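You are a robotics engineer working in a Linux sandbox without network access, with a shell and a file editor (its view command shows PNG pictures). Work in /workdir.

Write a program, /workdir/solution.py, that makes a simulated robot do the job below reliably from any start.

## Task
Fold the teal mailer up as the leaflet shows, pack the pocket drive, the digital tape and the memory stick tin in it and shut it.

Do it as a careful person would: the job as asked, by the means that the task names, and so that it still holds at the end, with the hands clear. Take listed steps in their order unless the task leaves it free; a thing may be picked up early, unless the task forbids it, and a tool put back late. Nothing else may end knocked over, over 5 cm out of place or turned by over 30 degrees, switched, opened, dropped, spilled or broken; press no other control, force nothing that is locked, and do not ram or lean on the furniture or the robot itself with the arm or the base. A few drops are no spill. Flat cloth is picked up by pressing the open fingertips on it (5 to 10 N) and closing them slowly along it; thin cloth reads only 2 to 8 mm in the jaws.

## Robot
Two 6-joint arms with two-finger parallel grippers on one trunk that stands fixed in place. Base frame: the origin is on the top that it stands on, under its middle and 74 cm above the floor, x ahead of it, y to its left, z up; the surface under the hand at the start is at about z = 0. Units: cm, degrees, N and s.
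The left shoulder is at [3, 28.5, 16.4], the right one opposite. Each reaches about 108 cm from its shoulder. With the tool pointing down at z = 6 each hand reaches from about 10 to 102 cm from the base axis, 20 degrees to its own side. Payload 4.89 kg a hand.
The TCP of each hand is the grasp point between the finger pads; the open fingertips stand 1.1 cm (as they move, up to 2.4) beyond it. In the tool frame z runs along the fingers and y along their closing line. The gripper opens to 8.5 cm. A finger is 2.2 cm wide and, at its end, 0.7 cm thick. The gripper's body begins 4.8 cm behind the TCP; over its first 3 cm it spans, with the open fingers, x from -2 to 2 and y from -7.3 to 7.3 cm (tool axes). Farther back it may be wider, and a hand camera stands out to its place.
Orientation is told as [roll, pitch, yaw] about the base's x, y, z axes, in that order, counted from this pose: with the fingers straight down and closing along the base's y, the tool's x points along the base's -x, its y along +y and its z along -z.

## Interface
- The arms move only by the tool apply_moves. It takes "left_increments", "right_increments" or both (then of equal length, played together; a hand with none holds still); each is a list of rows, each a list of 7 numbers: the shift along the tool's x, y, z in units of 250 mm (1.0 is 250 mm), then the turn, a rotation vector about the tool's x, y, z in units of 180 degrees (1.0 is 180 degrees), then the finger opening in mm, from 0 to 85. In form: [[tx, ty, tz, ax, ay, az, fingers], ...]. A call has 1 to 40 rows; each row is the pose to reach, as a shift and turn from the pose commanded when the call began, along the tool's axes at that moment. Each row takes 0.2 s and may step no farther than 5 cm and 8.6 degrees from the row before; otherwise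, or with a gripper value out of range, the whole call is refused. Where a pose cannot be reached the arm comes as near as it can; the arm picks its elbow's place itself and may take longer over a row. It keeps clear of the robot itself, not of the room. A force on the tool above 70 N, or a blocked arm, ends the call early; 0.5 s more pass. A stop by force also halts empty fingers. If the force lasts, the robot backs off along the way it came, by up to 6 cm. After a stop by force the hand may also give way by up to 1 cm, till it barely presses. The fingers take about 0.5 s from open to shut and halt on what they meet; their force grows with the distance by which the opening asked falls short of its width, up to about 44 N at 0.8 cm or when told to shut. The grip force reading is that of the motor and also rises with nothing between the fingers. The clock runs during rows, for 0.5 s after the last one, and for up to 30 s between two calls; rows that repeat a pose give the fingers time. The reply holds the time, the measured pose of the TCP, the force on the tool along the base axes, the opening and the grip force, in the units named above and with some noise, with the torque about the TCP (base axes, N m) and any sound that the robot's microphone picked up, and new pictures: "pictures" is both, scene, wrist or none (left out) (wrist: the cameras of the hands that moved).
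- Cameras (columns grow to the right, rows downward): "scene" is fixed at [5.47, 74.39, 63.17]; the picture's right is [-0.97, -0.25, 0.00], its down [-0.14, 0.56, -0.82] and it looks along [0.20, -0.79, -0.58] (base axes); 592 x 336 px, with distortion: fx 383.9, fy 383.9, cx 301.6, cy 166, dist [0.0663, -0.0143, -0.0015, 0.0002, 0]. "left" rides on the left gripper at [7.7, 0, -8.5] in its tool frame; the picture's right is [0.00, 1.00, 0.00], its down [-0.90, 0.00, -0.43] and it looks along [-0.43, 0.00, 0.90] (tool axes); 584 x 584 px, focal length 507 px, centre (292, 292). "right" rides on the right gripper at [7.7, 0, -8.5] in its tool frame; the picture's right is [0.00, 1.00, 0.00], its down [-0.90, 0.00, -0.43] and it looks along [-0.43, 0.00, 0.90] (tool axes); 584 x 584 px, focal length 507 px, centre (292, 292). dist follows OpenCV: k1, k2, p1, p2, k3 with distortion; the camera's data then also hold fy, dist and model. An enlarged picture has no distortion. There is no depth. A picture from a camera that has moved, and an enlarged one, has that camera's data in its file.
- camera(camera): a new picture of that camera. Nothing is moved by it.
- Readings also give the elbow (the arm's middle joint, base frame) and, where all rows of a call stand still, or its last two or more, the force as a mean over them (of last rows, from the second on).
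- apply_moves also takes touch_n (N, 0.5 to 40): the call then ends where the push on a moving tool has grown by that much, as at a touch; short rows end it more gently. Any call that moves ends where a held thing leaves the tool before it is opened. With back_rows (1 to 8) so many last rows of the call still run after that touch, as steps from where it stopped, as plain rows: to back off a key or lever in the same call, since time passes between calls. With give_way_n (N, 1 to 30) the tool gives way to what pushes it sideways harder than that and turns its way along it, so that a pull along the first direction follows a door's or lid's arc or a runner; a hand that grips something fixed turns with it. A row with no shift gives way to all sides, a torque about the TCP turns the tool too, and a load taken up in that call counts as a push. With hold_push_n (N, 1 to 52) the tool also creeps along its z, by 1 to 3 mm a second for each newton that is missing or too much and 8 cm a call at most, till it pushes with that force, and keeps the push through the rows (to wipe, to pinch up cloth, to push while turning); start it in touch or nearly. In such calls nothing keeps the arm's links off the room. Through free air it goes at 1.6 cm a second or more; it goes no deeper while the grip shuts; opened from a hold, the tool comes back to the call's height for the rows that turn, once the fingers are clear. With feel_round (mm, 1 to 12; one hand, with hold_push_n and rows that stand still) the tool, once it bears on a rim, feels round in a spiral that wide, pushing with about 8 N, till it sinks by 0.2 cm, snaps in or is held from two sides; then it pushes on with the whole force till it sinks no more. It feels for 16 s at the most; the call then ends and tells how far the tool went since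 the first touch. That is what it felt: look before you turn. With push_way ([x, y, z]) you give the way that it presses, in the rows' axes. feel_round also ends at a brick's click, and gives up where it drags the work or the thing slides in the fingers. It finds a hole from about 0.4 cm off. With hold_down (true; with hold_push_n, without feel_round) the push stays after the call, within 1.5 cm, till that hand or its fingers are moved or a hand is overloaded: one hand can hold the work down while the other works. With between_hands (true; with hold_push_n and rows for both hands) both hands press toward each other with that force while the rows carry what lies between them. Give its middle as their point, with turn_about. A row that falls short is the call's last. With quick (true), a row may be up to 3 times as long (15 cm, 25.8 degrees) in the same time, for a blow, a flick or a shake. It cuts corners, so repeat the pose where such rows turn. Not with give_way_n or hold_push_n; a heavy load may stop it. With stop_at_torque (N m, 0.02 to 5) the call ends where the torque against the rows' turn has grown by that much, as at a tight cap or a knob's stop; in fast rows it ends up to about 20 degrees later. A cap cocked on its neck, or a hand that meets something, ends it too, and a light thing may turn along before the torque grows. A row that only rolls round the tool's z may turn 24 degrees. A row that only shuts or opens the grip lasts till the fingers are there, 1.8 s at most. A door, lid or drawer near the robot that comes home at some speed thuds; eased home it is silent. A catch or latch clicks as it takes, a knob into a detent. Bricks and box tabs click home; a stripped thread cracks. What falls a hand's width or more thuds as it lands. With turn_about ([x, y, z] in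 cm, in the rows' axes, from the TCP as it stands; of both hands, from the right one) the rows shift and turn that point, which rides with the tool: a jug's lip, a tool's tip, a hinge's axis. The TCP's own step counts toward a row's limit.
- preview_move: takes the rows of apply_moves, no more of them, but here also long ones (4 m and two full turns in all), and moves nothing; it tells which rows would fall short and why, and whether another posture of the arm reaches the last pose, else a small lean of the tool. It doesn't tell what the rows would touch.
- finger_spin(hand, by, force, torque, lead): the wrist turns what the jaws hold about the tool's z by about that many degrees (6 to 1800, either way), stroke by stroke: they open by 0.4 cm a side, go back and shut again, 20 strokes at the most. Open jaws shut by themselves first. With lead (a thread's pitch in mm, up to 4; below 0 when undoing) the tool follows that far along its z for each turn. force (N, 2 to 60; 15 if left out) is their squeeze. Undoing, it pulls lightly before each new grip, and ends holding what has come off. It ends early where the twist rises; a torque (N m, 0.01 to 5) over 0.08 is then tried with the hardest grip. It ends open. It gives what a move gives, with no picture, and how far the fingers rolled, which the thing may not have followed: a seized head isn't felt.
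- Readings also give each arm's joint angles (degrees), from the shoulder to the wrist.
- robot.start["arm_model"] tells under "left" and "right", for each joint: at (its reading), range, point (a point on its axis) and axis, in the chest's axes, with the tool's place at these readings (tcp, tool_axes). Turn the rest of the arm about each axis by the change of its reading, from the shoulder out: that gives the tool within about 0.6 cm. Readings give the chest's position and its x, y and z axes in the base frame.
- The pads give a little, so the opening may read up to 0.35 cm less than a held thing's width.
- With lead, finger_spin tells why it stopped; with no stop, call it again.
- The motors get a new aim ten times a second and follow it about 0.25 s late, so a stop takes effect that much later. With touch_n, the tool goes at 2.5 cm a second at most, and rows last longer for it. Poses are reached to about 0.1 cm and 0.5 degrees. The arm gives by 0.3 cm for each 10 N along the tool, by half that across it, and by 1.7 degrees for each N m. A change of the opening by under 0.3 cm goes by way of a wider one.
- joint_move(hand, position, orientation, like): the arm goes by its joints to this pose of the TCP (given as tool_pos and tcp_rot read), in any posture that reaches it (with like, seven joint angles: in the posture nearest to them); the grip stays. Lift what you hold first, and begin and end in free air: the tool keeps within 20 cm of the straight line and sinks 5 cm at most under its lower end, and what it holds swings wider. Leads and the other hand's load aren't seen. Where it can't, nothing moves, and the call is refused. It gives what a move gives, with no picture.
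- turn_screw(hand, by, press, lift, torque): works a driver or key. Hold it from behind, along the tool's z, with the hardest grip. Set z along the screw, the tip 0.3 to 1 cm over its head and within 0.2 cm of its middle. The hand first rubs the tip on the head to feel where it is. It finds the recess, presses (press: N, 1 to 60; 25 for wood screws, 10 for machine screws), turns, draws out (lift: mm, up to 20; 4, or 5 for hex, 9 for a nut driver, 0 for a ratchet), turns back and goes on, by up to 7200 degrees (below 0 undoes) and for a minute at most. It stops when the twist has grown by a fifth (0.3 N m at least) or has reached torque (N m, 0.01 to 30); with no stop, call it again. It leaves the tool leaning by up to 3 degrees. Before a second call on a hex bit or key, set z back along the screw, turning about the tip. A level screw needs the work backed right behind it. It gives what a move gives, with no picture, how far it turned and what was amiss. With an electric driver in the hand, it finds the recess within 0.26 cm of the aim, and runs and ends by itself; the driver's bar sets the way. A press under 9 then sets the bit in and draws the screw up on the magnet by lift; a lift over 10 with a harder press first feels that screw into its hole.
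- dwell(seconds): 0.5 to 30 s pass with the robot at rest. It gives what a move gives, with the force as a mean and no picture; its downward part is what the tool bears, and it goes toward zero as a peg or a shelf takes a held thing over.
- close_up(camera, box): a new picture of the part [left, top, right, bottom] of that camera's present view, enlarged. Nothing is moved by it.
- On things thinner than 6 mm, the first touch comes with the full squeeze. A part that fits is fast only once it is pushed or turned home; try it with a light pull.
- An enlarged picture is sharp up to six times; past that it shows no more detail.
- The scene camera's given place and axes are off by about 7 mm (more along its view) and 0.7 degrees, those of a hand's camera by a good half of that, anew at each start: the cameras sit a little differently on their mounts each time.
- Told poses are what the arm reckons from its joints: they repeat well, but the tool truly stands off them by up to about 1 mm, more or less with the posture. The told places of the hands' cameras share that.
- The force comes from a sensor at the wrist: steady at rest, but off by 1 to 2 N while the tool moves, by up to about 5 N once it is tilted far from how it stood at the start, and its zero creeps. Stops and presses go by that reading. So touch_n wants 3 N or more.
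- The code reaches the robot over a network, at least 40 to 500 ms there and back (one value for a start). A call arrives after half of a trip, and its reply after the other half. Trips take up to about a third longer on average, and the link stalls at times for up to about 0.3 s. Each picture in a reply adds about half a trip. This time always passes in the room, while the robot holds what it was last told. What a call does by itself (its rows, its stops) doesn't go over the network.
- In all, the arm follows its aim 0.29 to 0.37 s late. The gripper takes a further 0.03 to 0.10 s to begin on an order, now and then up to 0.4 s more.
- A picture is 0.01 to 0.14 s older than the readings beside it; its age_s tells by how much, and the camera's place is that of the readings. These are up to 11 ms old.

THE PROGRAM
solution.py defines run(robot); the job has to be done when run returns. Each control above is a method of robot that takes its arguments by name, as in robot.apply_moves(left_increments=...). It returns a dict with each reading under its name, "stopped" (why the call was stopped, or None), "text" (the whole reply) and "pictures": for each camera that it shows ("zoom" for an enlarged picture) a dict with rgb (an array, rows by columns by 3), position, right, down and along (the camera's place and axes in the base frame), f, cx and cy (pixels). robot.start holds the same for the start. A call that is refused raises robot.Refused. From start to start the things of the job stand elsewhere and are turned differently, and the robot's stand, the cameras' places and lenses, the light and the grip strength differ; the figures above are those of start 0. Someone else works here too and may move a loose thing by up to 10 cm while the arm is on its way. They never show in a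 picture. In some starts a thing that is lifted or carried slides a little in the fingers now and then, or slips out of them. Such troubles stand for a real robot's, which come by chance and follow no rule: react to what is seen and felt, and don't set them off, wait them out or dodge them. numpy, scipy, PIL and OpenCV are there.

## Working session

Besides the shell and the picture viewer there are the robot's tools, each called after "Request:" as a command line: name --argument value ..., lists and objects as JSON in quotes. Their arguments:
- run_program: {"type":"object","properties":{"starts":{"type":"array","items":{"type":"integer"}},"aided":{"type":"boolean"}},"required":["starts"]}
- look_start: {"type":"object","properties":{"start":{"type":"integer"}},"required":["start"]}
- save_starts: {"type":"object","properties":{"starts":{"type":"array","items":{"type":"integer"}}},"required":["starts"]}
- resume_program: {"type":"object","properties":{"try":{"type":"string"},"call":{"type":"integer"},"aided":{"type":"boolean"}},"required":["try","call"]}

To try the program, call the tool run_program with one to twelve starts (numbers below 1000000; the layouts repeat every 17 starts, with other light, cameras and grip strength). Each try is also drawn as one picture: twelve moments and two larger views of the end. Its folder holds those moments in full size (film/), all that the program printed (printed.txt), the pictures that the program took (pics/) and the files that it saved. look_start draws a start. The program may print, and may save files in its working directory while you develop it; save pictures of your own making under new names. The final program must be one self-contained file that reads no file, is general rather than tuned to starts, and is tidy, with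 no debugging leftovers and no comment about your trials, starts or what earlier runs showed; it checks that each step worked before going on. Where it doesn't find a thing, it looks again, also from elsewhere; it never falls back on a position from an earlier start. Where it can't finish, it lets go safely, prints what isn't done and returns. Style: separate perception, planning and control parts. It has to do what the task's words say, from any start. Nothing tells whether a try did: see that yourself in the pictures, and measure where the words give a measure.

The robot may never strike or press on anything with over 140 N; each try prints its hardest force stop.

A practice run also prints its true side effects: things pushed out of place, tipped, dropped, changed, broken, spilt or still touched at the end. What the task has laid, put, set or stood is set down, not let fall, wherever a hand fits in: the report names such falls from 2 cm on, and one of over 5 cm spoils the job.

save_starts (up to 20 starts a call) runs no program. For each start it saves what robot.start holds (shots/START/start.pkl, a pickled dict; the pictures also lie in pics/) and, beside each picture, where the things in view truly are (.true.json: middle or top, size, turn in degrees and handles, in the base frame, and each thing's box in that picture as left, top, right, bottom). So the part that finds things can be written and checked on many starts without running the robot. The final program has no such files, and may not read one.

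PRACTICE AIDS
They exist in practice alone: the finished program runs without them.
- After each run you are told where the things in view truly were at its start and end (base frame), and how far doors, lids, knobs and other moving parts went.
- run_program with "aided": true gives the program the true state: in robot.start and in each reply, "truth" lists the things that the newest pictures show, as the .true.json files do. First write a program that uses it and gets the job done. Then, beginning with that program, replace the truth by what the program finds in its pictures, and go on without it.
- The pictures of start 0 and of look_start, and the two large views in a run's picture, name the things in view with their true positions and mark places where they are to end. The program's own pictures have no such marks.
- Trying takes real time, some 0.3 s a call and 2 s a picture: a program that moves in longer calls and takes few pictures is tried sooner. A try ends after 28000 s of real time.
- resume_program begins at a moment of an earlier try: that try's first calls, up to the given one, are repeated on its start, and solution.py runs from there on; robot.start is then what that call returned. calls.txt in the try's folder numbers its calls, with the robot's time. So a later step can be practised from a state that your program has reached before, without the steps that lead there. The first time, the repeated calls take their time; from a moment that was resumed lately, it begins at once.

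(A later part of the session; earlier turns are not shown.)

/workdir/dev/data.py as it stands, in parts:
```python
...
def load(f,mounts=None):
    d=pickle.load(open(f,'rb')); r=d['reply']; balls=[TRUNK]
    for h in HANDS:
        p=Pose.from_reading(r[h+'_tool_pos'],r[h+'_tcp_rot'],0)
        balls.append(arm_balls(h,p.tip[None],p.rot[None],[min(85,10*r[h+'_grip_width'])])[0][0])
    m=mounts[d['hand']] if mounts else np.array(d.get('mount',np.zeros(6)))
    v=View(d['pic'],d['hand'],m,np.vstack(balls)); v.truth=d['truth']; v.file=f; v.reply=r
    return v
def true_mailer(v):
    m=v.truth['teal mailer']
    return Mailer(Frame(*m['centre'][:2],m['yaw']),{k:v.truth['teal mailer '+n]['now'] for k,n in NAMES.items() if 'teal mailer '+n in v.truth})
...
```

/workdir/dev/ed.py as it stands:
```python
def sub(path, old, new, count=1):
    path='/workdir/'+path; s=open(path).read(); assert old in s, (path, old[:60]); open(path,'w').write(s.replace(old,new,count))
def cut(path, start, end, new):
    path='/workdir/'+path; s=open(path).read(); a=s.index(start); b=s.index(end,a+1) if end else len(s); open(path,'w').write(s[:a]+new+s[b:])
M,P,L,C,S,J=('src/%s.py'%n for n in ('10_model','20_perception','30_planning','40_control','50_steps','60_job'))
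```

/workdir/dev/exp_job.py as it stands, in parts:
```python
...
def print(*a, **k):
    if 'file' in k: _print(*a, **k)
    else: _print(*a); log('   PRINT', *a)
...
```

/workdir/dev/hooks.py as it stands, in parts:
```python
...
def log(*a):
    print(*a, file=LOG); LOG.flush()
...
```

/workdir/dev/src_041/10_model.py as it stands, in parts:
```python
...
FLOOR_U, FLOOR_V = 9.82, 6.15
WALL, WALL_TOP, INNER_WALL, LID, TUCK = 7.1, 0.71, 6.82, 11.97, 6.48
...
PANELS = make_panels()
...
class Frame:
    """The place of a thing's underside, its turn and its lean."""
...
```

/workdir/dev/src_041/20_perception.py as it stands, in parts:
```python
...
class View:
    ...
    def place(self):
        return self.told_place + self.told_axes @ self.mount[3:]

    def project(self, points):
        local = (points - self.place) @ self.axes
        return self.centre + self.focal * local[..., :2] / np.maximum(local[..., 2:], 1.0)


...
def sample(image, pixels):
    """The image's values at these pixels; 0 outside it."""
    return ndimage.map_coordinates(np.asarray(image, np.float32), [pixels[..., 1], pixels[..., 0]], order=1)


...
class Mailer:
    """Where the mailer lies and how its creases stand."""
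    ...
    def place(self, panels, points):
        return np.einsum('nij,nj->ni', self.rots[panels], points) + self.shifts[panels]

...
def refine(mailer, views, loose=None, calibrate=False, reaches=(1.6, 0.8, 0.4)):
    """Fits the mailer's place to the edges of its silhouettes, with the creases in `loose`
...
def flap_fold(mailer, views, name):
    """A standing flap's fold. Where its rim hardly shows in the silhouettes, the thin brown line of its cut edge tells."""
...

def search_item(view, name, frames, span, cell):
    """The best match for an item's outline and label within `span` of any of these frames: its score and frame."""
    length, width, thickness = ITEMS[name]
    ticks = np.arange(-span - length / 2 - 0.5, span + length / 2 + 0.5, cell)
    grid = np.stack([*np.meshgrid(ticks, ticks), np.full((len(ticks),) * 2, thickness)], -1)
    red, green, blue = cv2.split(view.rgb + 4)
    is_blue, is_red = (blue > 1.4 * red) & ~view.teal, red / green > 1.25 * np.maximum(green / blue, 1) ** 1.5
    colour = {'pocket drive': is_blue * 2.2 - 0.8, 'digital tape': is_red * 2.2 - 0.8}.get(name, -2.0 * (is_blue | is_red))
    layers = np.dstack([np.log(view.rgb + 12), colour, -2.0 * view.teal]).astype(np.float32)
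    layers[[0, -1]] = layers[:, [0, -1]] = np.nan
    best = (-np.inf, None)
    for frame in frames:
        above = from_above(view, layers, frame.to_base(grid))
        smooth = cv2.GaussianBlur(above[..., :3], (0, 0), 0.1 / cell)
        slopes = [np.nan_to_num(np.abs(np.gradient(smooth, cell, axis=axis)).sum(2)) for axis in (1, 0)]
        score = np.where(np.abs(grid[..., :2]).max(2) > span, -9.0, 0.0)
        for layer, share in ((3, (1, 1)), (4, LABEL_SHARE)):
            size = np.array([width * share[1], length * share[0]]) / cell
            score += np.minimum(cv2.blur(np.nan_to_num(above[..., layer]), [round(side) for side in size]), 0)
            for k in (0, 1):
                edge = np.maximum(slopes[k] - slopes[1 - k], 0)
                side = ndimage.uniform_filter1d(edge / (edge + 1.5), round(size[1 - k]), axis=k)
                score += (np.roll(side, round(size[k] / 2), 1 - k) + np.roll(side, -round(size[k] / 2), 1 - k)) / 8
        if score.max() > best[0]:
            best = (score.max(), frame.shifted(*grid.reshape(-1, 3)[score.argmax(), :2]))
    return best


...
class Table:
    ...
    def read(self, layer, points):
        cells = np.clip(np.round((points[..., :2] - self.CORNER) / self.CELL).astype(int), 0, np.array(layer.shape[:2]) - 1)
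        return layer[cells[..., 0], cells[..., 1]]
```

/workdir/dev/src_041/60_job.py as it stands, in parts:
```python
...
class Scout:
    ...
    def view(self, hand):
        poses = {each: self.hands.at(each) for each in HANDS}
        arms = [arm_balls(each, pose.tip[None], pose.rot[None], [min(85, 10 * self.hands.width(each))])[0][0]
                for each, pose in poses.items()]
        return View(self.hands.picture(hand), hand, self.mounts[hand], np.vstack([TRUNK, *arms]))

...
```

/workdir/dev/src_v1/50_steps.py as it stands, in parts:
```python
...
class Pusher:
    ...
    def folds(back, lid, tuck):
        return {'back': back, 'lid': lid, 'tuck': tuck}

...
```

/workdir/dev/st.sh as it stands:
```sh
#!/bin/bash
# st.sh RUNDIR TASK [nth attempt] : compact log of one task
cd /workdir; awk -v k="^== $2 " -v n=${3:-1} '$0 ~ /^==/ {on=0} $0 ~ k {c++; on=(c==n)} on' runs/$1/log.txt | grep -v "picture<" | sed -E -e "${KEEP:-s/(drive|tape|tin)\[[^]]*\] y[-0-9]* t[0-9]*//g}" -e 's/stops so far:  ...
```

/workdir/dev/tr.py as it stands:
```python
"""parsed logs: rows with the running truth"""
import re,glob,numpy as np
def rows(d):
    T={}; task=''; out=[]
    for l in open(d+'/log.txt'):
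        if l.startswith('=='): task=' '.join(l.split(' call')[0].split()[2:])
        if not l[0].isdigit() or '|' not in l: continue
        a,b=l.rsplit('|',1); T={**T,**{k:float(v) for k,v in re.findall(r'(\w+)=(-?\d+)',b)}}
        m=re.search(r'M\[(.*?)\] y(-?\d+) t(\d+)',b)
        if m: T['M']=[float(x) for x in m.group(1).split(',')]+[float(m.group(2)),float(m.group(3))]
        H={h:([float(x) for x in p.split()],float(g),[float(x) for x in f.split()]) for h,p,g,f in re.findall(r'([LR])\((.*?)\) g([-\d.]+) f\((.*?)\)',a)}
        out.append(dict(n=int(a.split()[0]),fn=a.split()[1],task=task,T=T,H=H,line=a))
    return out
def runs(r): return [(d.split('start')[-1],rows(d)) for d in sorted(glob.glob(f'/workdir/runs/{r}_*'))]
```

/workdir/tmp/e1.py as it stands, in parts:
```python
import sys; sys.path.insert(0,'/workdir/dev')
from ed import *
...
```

```bash
cd /workdir && export W=170 KEEP='s/x/x/'; dev/st.sh 041_start41 9 | head -14;  dev/st.sh 041_start41 9 2 | grep -v LOOK| head -14; dev/st.sh 041_start50 10 | head -9; dev/st.sh 041_start50 10 2 | grep -v LOOK| head -24;  dev/st.sh 041_start50 10 3 | grep -v LOOK| head -24; dev/st.sh 041_start56 8 | grep -v LOOK | head -14
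```

```text
== 9 pack the digital tape call 209 t 537.3
 ROOM ['left', 'digital tape'] 5.3
210 travel L(-33.5 -20.2 13.12) g7.25 f(0 1 -1) | 
211 hover_over L(-38.5 -20.7 6.58) g7.25 f(0 1 -1) | 
 ITEM digital tape (16.2 26.3 0.5) 6 err (-0.14 0.10) 0.3s
213 grip_item L(-38.8 -20.6 3.56) g7.25 f(0 2 -1) | tape[10.0, 25.0, 1.3] y-84
214 feel L(-38.8 -20.6 1.82) g7.25 f(1 2 1) STOP8 force on the | tape[10.0, 24.9, 1.3] y-84
 PRINT Trying to pack the digital tape: the fingers came down on something.
215 knead L(-38.8 -20.6 1.83) g7.25 f(0 2 0) | 
216 knead L(-38.7 -20.7 6.01) g7.25 f(1 1 -1) | 
217 knead L(-38.7 -20.7 6.01) g7.25 f(0 2 -1) | 
218 knead L(-38.7 -20.7 10.73) g7.25 f(0 1 -2) | 
219 knead L(-41.7 -23.7 11.62) g7.25 f(0 1 -1) | 
220 travel L(-24.0 -0.4 42.01) g8.53 f(0 1 0) R(15.9 -0.1 41.99) g8.53 | 
== 9 pack the digital tape call 222 t 565.6
 ITEM digital tape None 0.3s
223 travel L(-29.0 -8.9 48.06) g8.53 f(0 2 1) R(4.9 -9.2 47.95) g8.53 f(-1 0 -1) | 
226 travel L(-27.1 -13.0 40.00) g8.53 f(0 1 0) R(2.8 -12.9 40.09) g8.53 f(1 0 0) | 
229 travel L(-25.1 -3.0 30.00) g8.53 f(-1 1 1) R(1.0 -3.1 29.99) g8.53 f(0 -1 -1) | 
 ITEM digital tape (9.9 24.8 0.5) 6 err (-0.15 -0.11) 4.6s
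232 travel L(-24.2 -0.2 42.00) g8.53 f(-1 1 0) R(16.0 -0.2 41.87) g8.53 f(0 0 -1) | 
 ROOM ['left', 'digital tape'] 2.8
235 travel L(-32.2 -26.7 13.14) g7.25 f(1 1 -1) | 
236 hover_over L(-37.0 -27.2 6.59) g7.25 f(0 1 0) | 
 ITEM digital tape (9.9 25.0 0.5) 6 err (-0.07 0.15) 0.2s
238 grip_item L(-37.3 -27.1 3.60) g7.25 f(0 2 0) | 
239 feel L(-37.3 -27.1 1.22) g7.25 f(0 3 0) | 
240 feel L(-37.3 -27.1 0.24) g7.25 f(0 1 1) STOP12 force on the | tin[24.7, 27.0, 1.3] y-84
== 10 pack the memory stick tin call 241 t 655.2
 ROOM ['left', 'memory stick tin'] 5.5
242 travel L(-35.1 -12.6 13.36) g5.88 f(1 0 1) | 
243 hover_over L(-40.0 -12.6 6.90) g5.88 f(1 0 1) | 
 ITEM memory stick tin (25.9 27.7 0.9) -0 t2 err (0.11 -0.12) 0.5s
245 grip_item L(-40.0 -12.6 4.33) g5.88 f(1 0 1) | tin[20.1, 29.2, 1.4] y-90
246 feel L(-40.0 -12.5 2.33) g5.88 f(1 0 1) STOP8 force on the | tin[20.1, 29.2, 1.3] y-90
 PRINT Trying to pack the memory stick tin: the fingers came down on something.
247 knead L(-40.0 -12.5 2.33) g5.88 f(1 0 2) | 
== 10 pack the memory stick tin call 254 t 684.6
 ITEM memory stick tin None 0.2s
255 travel L(-29.1 -10.3 48.03) g8.52 f(0 -1 0) R(4.9 -10.3 47.93) g8.52 f(1 1 -1) | 
258 travel L(-27.1 -14.3 40.02) g8.52 R(2.8 -14.2 39.97) g8.52 f(0 1 0) | 
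261 travel L(-25.2 -4.3 29.97) g8.52 R(0.9 -4.4 29.92) g8.52 f(0 0 0) | 
 ITEM memory stick tin (20.1 28.9 0.5) 0 err (0.11 -0.27) 3.8s
264 travel L(-24.0 0.1 42.01) g8.52 f(0 -1 0) R(15.9 -0.0 42.07) g8.52 | 
 ROOM ['left', 'memory stick tin'] 4.9
267 travel L(-36.3 -18.3 13.36) g5.91 f(1 -1 1) | 
268 hover_over L(-41.2 -18.3 6.85) g5.91 f(1 0 1) | 
 ITEM memory stick tin (20.2 29.5 0.5) 0 err (0.16 0.26) 0.3s
270 grip_item L(-41.7 -18.3 3.86) g5.91 f(1 0 1) | 
271 feel L(-41.7 -18.3 1.44) g5.91 f(1 0 1) | 
272 feel L(-41.7 -18.3 0.60) g5.91 f(1 0 2) STOP11 force on the | tin[20.0, 29.2, 1.3] y-90
273 grip_item L(-41.7 -18.3 1.04) g4.47 f(1 0 1) | tin[20.0, 29.2, 1.4] y-90
274 carry L(-36.8 -18.2 10.46) g4.47 f(1 -1 0) | tin[20.0, 24.3, 10.8] y-90
276 carry L(-7.9 -1.2 10.47) f(1 1 -1) heard: thud STOP19 held thing l | tin[33.6, 9.2, 0.9] y-173
 PRINT Trying to pack the memory stick tin: it slipped out of the fingers.
277 knead L(-7.9 -1.2 10.46) f(2 1 0) | 
278 knead L(-7.9 -1.2 11.40) f(1 1 -1) | 
279 knead L(-7.9 -1.2 11.48) f(1 1 -1) | 
280 knead L(-7.9 -1.2 12.47) f(1 1 -1) | 
281 knead L(-11.0 -4.1 13.43) f(1 1 -1) | 
282 travel L(-24.1 -0.0 42.04) g8.52 f(0 -1 0) R(15.9 0.0 42.05) g8.52 f(0 0 -1) | 
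== 10 pack the memory stick tin call 284 t 746.5
 ITEM memory stick tin None 0.3s
285 travel L(-29.1 -10.2 48.02) g8.52 f(0 -2 0) R(4.9 -10.3 47.95) g8.52 | 
288 travel L(-27.1 -14.3 39.96) g8.52 R(2.9 -14.3 40.06) g8.52 f(0 0 0) | 
291 travel L(-25.1 -4.3 30.00) g8.52 f(0 -1 0) R(1.0 -4.3 29.95) g8.52 | 
 ITEM memory stick tin (33.5 8.7 0.5) 97 err (-0.49 0.13) 3.9s
294 travel L(-24.2 0.0 42.00) g8.52 f(0 -1 0) R(15.8 -0.1 42.10) g8.52 | 
 ROOM ['left', 'memory stick tin'] 3.3
297 travel L(-20.3 -9.6 13.32) g5.91 f(1 1 0) | 
298 hover_over L(-20.8 -4.7 6.80) g5.91 f(1 1 0) | 
 ITEM memory stick tin (33.7 9.2 0.2) 277 err (0.05 0.14) 0.4s
300 grip_item L(-21.3 -4.5 3.57) g5.91 f(1 1 0) | 
301 feel L(-21.2 -4.5 1.18) g5.91 f(1 1 0) | 
302 feel L(-21.3 -4.5 0.07) g5.91 f(2 1 0) STOP14 force on the | 
303 grip_item L(-21.3 -4.5 0.49) g4.53 f(2 1 -1) | tin[33.6, 9.1, 0.9] y-173
304 carry L(-20.7 -9.3 10.53) g4.47 f(1 1 -1) | tin[28.8, 8.6, 10.9] y-173
306 carry L(0.1 0.2 10.46) g4.47 f(1 1 -1) | tin[38.3, -12.2, 10.9] y180
308 carry L(0.1 1.2 7.75) g4.47 f(1 1 -1) | tin[39.2, -12.2, 8.1] y180
309 feel L(0.1 1.2 5.32) g4.47 f(1 1 -1) | tin[39.3, -12.2, 5.1] y180 t1
310 feel L(0.1 1.2 4.59) g4.47 f(1 1 0) STOP10 force on the | tin[39.3, -12.3, 4.4] y180
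311 set_item_down L(-16.7 -2.9 10.58) g5.88 f(1 1 0) | 
312 travel L(-24.1 0.3 41.99) g8.52 R(15.9 -0.0 41.97) g8.52 f(0 0 0) | 
 ITEM memory stick tin (39.3 -12.3 3.5) 90 err (-0.05 0.04) 0.2s
== 8 pack the pocket drive call 203 t 506.6
 ROOM ['left', 'pocket drive'] 2.2
204 travel L(-35.4 -29.9 13.18) g6.88 f(0 -2 -1) | 
205 hover_over L(-40.3 -30.1 6.64) g6.88 f(0 -1 -1) | 
 ITEM pocket drive (8.2 28.0 0.5) 1 err (0.10 0.11) 0.4s
207 grip_item L(-40.5 -30.1 3.71) g6.88 f(0 -1 0) | 
208 feel L(-40.5 -30.1 1.25) g6.88 f(0 -1 0) | 
209 feel L(-40.4 -30.1 0.37) g6.91 f(1 -1 0) STOP12 force on the | tin[25.1, 28.5, 1.3] y-88
210 grip_item L(-40.5 -30.1 0.78) g5.50 f(0 -1 -1) | drive[8.1, 27.9, 1.4] y-88 tin[25.1, 28.5, 1.4] y-88
211 carry L(-35.4 -30.0 10.35) g5.50 f(0 -1 -2) | drive[8.2, 22.9, 10.9] y-89 t13
213 carry L(-30.0 -19.9 10.31) f(0 -2 -1) STOP7 held thing l | drive[13.1, 19.8, 1.9] y-95 t13 tape[16.8, 28.2, 1.3] y-88
 PRINT Trying to pack the pocket drive: it slipped out of the fingers.
214 knead L(-30.1 -20.0 10.33) f(0 -1 -1) | 
215 knead L(-30.1 -20.0 11.31) f(-1 -2 -1) | 
```

```bash
cd /workdir && for d in runs/03[7-9]_* runs/04*; do grep -B1 "PRINT.*slipped" $d/log.txt | grep -v PRINT | grep -v "^--" | sed -E "s/^/${d#runs/} /; s/stopped in row ([0-9]*) [^|]*/S\1 /; s/ f\([^)]*\)//g" | cut -c1-190; done; echo; for d in runs/03[7-9]_* runs/04*; do grep -c "^[0-9]* grip_item<fetch" $d/log.txt; done | paste -sd+ | bc; grep -h "side effects" runs/03[89]_*/*.txt | head
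```

```text
038_start115 253 carry<put_back 661.1 lf(0 2 2) R(32.3 3.0 10.49) g0.00 S17 | tin[33.6, -13.0, 0.9] y-127 t0
038_start23 220 carry<fetch 640.0 R(22.4 5.8 10.36) g0.00 S12 | drive[52.7, -9.6, 1.6] y129 t3
038_start23 242 carry<pick_item 686.1 R(20.5 12.5 8.86) g0.00 S7 | drive[52.6, -9.4, 1.6] y128 t3
040_start29 236 carry<fetch 688.9 L(-29.9 -9.7 10.32) g0.00 S11 | drive[18.2, 16.0, 1.3] y-161 t8
040_start39 270 carry<fetch 657.5 L(-52.3 -27.3 10.31) g0.00 S7 | drive[8.1, 27.1, 1.3] y-91 t0
041_start50 276 carry<fetch 735.4 L(-7.9 -1.2 10.47) g0.00 heard: thud S19 | tin[33.6, 9.2, 0.9] y-173 t0
041_start56 213 carry<fetch 529.4 L(-30.0 -19.9 10.31) g0.00 S7 | drive[13.1, 19.8, 1.9] y-95 t13 tape[16.8, 28.2, 1.3] y-88 t0
bash: bc: command not found
```

```bash
cd /workdir && export W=170 KEEP='s/x/x/'; for s in 50 59 35 37; do dev/st.sh 041_start$s 8 | grep -E "carry|feel" | tail -5; done; dev/st.sh 041_start56 8 2 | grep -E "ITEM|carry|feel|grip_item"
```

```text
213 carry L(-35.1 -29.5 10.36) g5.49 f(1 0 0) | drive[8.7, 22.8, 10.8] y-90 t18
215 carry L(0.2 0.3 10.30) g5.49 f(1 2 -1) | drive[38.3, -12.3, 10.8] y179 t18
217 carry L(0.1 1.1 4.42) g5.49 f(1 1 -1) | drive[39.2, -12.3, 4.9] y179 t18
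218 feel L(0.1 1.2 2.22) g5.49 f(1 2 2) | drive[39.2, -12.3, 2.7] y179 t18
219 feel L(0.2 1.1 2.19) g5.49 f(1 1 0) STOP4 force on the | drive[39.1, -12.3, 2.7] y179 t17
239 carry L(-35.1 -29.9 10.32) g5.47 f(1 -1 -1) | drive[7.2, 22.6, 10.8] y-101 t10
241 carry L(0.1 0.2 10.29) g5.47 f(2 -1 -1) | drive[36.9, -12.2, 10.1] y180 t11
243 carry L(0.1 1.0 4.39) g5.47 f(1 -1 -2) | drive[37.8, -12.2, 4.3] y180 t11
244 feel L(0.1 1.1 2.23) g5.47 f(1 -2 2) | drive[37.8, -12.2, 2.1] y180 t11
245 feel L(0.1 1.1 1.15) g5.47 f(1 -1 0) STOP13 force on the | drive[37.9, -12.2, 1.1] y180
221 feel L(-40.4 -30.3 0.34) g6.88 f(1 -1 3) STOP12 force on the | tin[25.7, 28.4, 1.3] y-89
223 carry L(-35.5 -30.3 10.30) g5.47 f(0 -1 1) | drive[8.5, 23.2, 10.8] y-90 t19
225 carry L(0.1 0.0 10.22) g5.47 f(-1 0 0) | drive[38.5, -12.1, 10.7] y180 t19
227 carry L(0.1 1.0 4.34) g5.47 f(-1 1 0) | drive[39.4, -12.1, 4.8] y180 t19
228 feel L(0.1 1.0 2.31) g5.47 f(-1 1 3) STOP8 force on the | drive[39.4, -12.1, 2.8] y180 t19
217 carry L(-33.8 -30.5 10.27) g5.49 f(2 0 1) | drive[8.3, 21.1, 10.8] y-90 t1
219 carry L(0.1 0.3 10.18) g5.49 f(0 0 -2) | drive[38.3, -12.1, 10.7] y180 t1
221 carry L(0.1 1.2 4.34) g5.49 f(-1 -1 -1) | drive[39.2, -12.1, 4.9] y-180 t1
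222 feel L(0.1 1.2 2.01) g5.49 f(0 -1 -2) | drive[39.3, -12.1, 2.6] y-180 t1
223 feel L(0.1 1.2 0.57) g5.49 f(-1 0 -1) STOP15 force on the | drive[39.3, -12.1, 1.1] y-180
 ITEM pocket drive None 0.3s
 ITEM pocket drive (13.2 19.8 0.5) -3 err (0.06 -0.01) 4.1s
 ITEM pocket drive (13.2 19.1 1.3) -6 err (0.13 -0.69) 0.3s
237 grip_item L(-31.4 -25.1 4.53) g6.91 f(-1 -1 -1) | 
238 feel L(-31.4 -25.1 2.14) g6.91 f(-1 -1 0) | 
239 feel L(-31.3 -25.1 0.53) g6.91 f(-1 0 0) | 
240 grip_item L(-31.4 -25.1 0.95) g5.50 f(0 -1 -1) | drive[13.1, 19.8, 2.0] y-95 t13
241 carry L(-26.4 -25.6 10.44) g5.50 f(0 -1 -2) | drive[12.6, 14.9, 11.5] y-95 t13
243 carry L(0.0 0.4 10.37) g5.50 f(0 -1 -2) | drive[39.1, -12.1, 11.4] y-180 t12
245 carry L(-0.2 0.6 4.50) g5.50 f(0 -2 -1) | M[38.8, -12.3] y-89 drive[40.0, -12.1, 5.6] y-179 t13
246 feel L(-0.2 0.5 2.15) g5.50 f(0 -1 -2) | M[39.0, -12.3] y-89 drive[40.0, -12.1, 3.2] y-180 t13
247 feel L(-0.2 0.4 1.17) g5.50 f(-1 -1 0) STOP12 force on the | M[39.1, -12.3] y-89 drive[40.0, -12.1, 2.3] y-180 t13
 ITEM pocket drive (39.9 -12.0 0.3) 90 err (0.07 -0.03) 0.3s
```

```bash
cd /workdir && cat dev/looks.py dev/data.py dev/sv.py dev/zv.py
```

```text
import sys; sys.path.insert(0,'dev')
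from data import *
import re
def looks(d):
    lines=open(d+'/log.txt').read().split('\n')
    for a,b in zip(lines,lines[1:]):
        if 'LOOK' in b:
            n=int(a.split()[0]); vs=[load(f'{d}/view{k:03d}.pkl') for k in (n-1,n)]
            SH={'F':'front','B':'back','L':'lid','T':'tuck',**{''.join(w[0] for w in k.split()):k for k in PANELS if ' ' in k}}
            M=Mailer(Frame(*map(float,re.search(r'\((.*?)\)',b).group(1).split())),{SH[k]:float(x) for k,x in re.findall(r'(\w+)=(-?\d+)',b)})
            yield n,vs,refine(M,vs,reaches=(0.4,))
if __name__=='__main__':
  for s in (17,18,19,20,27):
    for n,vs,M in looks(f'runs/037_start{s}'):
        T=true_mailer(vs[0])
        if M.folds.get('back',0)>70 and 'right outer' not in M.folds:
            print(s,n,' | '.join('%.0f: %d %.2f'%(T.folds.get(k,999),*flap_fold(M,vs,k)) for k in PANELS if 'ear' in k or 'wing' in k or k=='tuck'))
"""Offline access to saved views."""
import glob,pickle,time,sys,numpy as np,cv2
G={}
for f in sorted(glob.glob('/workdir/src/*.py')): exec(compile(open(f).read(),f,'exec'),G)
globals().update({k:v for k,v in G.items() if not k.startswith('__')})
np.set_printoptions(suppress=True,precision=2,linewidth=200)
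NAMES={'front':'front wall','back':'back wall','lid':'lid','tuck':'tuck flap'}
for s in ('left','right'):
    NAMES.update({f'{s} front ear':f'{s} front ear',f'{s} back ear':f'{s} back ear',f'{s} wing':f'{s} lid wing',f'{s} outer':f'{s} outer wall',f'{s} top':f'{s} wall top',f'{s} inner':f'{s} inner wall'})
def load(f,mounts=None):
    d=pickle.load(open(f,'rb')); r=d['reply']; balls=[TRUNK]
    for h in HANDS:
        p=Pose.from_reading(r[h+'_tool_pos'],r[h+'_tcp_rot'],0)
        balls.append(arm_balls(h,p.tip[None],p.rot[None],[min(85,10*r[h+'_grip_width'])])[0][0])
    m=mounts[d['hand']] if mounts else np.array(d.get('mount',np.zeros(6)))
    v=View(d['pic'],d['hand'],m,np.vstack(balls)); v.truth=d['truth']; v.file=f; v.reply=r
    return v
def true_mailer(v):
    m=v.truth['teal mailer']
    return Mailer(Frame(*m['centre'][:2],m['yaw']),{k:v.truth['teal mailer '+n]['now'] for k,n in NAMES.items() if 'teal mailer '+n in v.truth})
def draw(v,mailer=None,gain=1.3):
    im=np.clip(v.rgb[:,:,::-1]*gain,0,255).astype(np.uint8).copy(); im[~v.seen]=im[~v.seen]//2+np.array([60,0,60],np.uint8)
    if mailer:
        for (*_,o),face,rot,sh in zip(PANELS.values(),mailer.facing(v),mailer.rots,mailer.shifts):
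            cv2.polylines(im,[np.round(np.clip(v.project((o+face)@rot.T+sh),-2e4,2e4)*16).astype(np.int32)],True,(0,255,255),1,cv2.LINE_AA,4)
    return im
def sheet(ims,cols,w,out='/workdir/tmp/v.png',names=None):
    ims=[cv2.resize(im,(w,w*im.shape[0]//im.shape[1]),interpolation=cv2.INTER_AREA) for im in ims]
    for im,n in zip(ims,names or []): cv2.putText(im,n,(4,14),0,0.45,(0,255,255))
    ims+=[ims[0]*0]*(-len(ims)%cols)
    cv2.imwrite(out,np.vstack([np.hstack(ims[i:i+cols]) for i in range(0,len(ims),cols)]))
def survey_views(d):
    mounts={h:np.zeros(6) for h in HANDS}
    return [load(f,mounts) for f in sorted(glob.glob(d+'/view*.pkl'))[:6]],mounts
SURVEYS=sorted(glob.glob('/workdir/runs/032_*')+glob.glob('/workdir/runs/014_*'))
"""sv.py rundir n1 n2 ... : views with true model and teal mask"""
import sys; sys.path.insert(0,'dev')
from data import *
ims=[];names=[]
for a in sys.argv[1:]:
    if '_' in a: d=a; continue
    v=load(f'runs/{d}/view{int(a.rstrip("m")):03d}.pkl'); M=true_mailer(v); im=draw(v,M if a.endswith('m') else None)
    if a.endswith('m'):
        s=M.silhouette(v); im[s&~v.teal&v.seen]=(0,0,255); im[~s&v.teal]=(255,0,0)
    ims.append(im); names.append(f'{d} {a} {overlap(M,[v]):.2f}')
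sheet(ims,min(3,len(ims)),int(__import__('os').environ.get('W',440)),names=names)
"""zv.py rundir n1 n2 ... : views cropped round the mailer (suffix m: with the true model)"""
import sys,os; sys.path.insert(0,'dev')
from data import *
ims=[];names=[]; R=int(os.environ.get('R',150)); W=int(os.environ.get('W',400))
for a in sys.argv[1:]:
    if '_' in a: d=a; continue
    v=load(f'runs/{d}/view{int(a.rstrip("m")):03d}.pkl'); M=true_mailer(v); v.rgb=np.asarray(pickle.load(open(v.file,'rb'))['pic']['rgb'],'f'); im=draw(v,M if a.endswith('m') else None,1.6)
    c=v.project(M.frame.to_base((0,0,5))).round().astype(int)+400; im=np.pad(im,((400,400),(400,400),(0,0)))[c[1]-R:c[1]+R,c[0]-R:c[0]+R]
    ims.append(cv2.resize(im,(W,W),interpolation=cv2.INTER_CUBIC)); names.append(f'{d} {a}')
sheet(ims,min(int(os.environ.get('C',3)),len(ims)),W,names=names)
```

```bash
cd /workdir && python dev/sv.py 041_start56 206 212 041_start37 212 && grep -n -E "^(207|208|209|210|211|212|213) " runs/041_start56/log.txt | cut -c1-250; ls runs/041_start56/pics | grep -E "^(209|210|211)"
```

```text
248:207 grip_item<fetch 517.3 L(-40.5 -30.1 3.71) g6.88 f(0 -1 0)  | 
249:208 feel<grip_item 519.7 L(-40.5 -30.1 1.25) g6.88 f(0 -1 0)  | 
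250:209 feel<grip_item 522.7 L(-40.4 -30.1 0.37) g6.91 f(1 -1 0) stopped in row 12 (left hand): the force on the tool changed by as much as was asked; the commanded pose now l | tin[25.1, 28.5, 1.3] y-88 t0
251:210 grip_item<fetch 524.5 L(-40.5 -30.1 0.78) g5.50 f(0 -1 -1)  | drive[8.1, 27.9, 1.4] y-88 t0 tin[25.1, 28.5, 1.4] y-88 t0
252:211 carry<fetch 527.1 L(-35.4 -30.0 10.35) g5.50 f(0 -1 -2)  | drive[8.2, 22.9, 10.9] y-89 t13
253:212 picture<view None | drive[8.2, 22.9, 10.9] y-89 t14
254:213 carry<fetch 529.4 L(-30.0 -19.9 10.31) g0.00 f(0 -2 -1) stopped in row 7 (left hand): the held thing left the tool; the commanded pose is now the measured one | drive[13.1, 19.8, 1.9] y-95 t13 tape[16.8, 28.2, 1.3] y-88 t0
209_scene.json
209_scene.png
210_scene.json
210_scene.png
211_scene.json
211_scene.png
```

View /workdir/tmp/v.png

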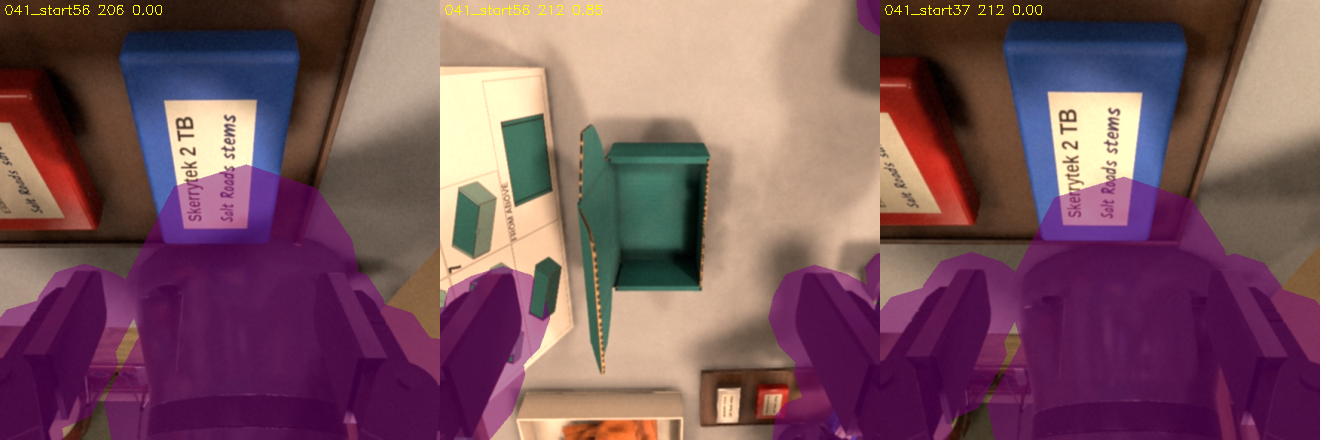

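```bash
cd /workdir && cat > tmp/e2.py <<'EOF'
import sys; sys.path.insert(0,'/workdir/dev')
from ed import *
sub(P,'def search_item(','''def lid_fold(mailer, views):
    """A nearly shut lid's fold: the one at which its print lies in the same place in both views."""
    spots = np.array([(u, FLOOR_V + WALL + v, 0) for u in np.arange(-7.5, 7.5, 0.15) for v in np.arange(1, LID - 1, 0.15)])
    panels = np.full(len(spots), list(PANELS).index('lid'))

    def likeness(fold):
        lid = Mailer(mailer.frame, {'back': 90, 'lid': fold}).place(panels, spots)
        return np.corrcoef([sample(view.rgb[..., 0], view.project(lid)) for view in views])[0, 1]

    return max(range(70, 101), key=likeness) if mailer.folds['lid'] > 70 else mailer.folds['lid']


def measure_fold(mailer, views, name):
    if name == 'lid':
        return lid_fold(mailer, views)
    return flap_fold(mailer, views, name) if name.endswith(('ear', 'wing')) else mailer.folds[name]


def search_item(''')
EOF
python tmp/e2.py; cat > dev/lidchk.py <<'EOF'
import sys; sys.path.insert(0,'dev')
from looks import *
import tr
for r in sys.argv[1:]:
  for d in sorted(glob.glob(f'runs/{r}_*')):
    lines=open(d+'/log.txt').read().split('\n'); k=max(i for i,l in enumerate(lines) if 'LOOK' in l)
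    n=int(lines[k-1].split()[0]); vs=[load(f'{d}/view{j:03d}.pkl') for j in (n-1,n)]; b=lines[k]
    SH={'F':'front','B':'back','L':'lid','T':'tuck',**{''.join(w[0] for w in k.split()):k for k in PANELS if ' ' in k}}
    M=refine(Mailer(Frame(*map(float,re.search(r'\((.*?)\)',b).group(1).split())),{SH[k]:float(x) for k,x in re.findall(r'(\w+)=(-?\d+)',b)}),vs,reaches=(0.4,))
    if M.folds.get('lid',0)<30: continue
    T=true_mailer(vs[0]).folds if vs[0].truth else {'back':90,'lid':0}; t=time.time()
    print(d[5:],'true %.1f'%(T['back']+T['lid']-90),'seen',lid_fold(M,vs),'%.1fs'%(time.time()-t))
EOF
python dev/lidchk.py 038 040 041
```

```text
038_start23 true 92.2 seen 93 0.1s
040_start28 true 91.5 seen 92 0.1s
040_start29 true 91.8 seen 91 0.1s
040_start31 true 91.3 seen 91 0.1s
040_start32 true 90.9 seen 90 0.1s
040_start33 true 91.1 seen 91 0.0s
040_start38 true 55.0 seen 54.0 0.0s
040_start39 true 91.1 seen 91 0.0s
040_start42 true 91.5 seen 91 0.0s
041_start149 true 91.4 seen 91 0.1s
041_start34 true 91.8 seen 92 0.1s
041_start35 true 91.0 seen 91 0.1s
041_start36 true 91.9 seen 91 0.1s
041_start37 true 91.1 seen 91 0.1s
041_start40 true 91.8 seen 92 0.1s
041_start41 true 91.6 seen 91 0.1s
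041_start44 true 91.0 seen 90 0.1s
041_start50 true 92.2 seen 91 0.1s
041_start55 true 91.9 seen 91 0.1s
041_start56 true 90.9 seen 90 0.1s
041_start59 true 79.4 seen 78 0.1s
```

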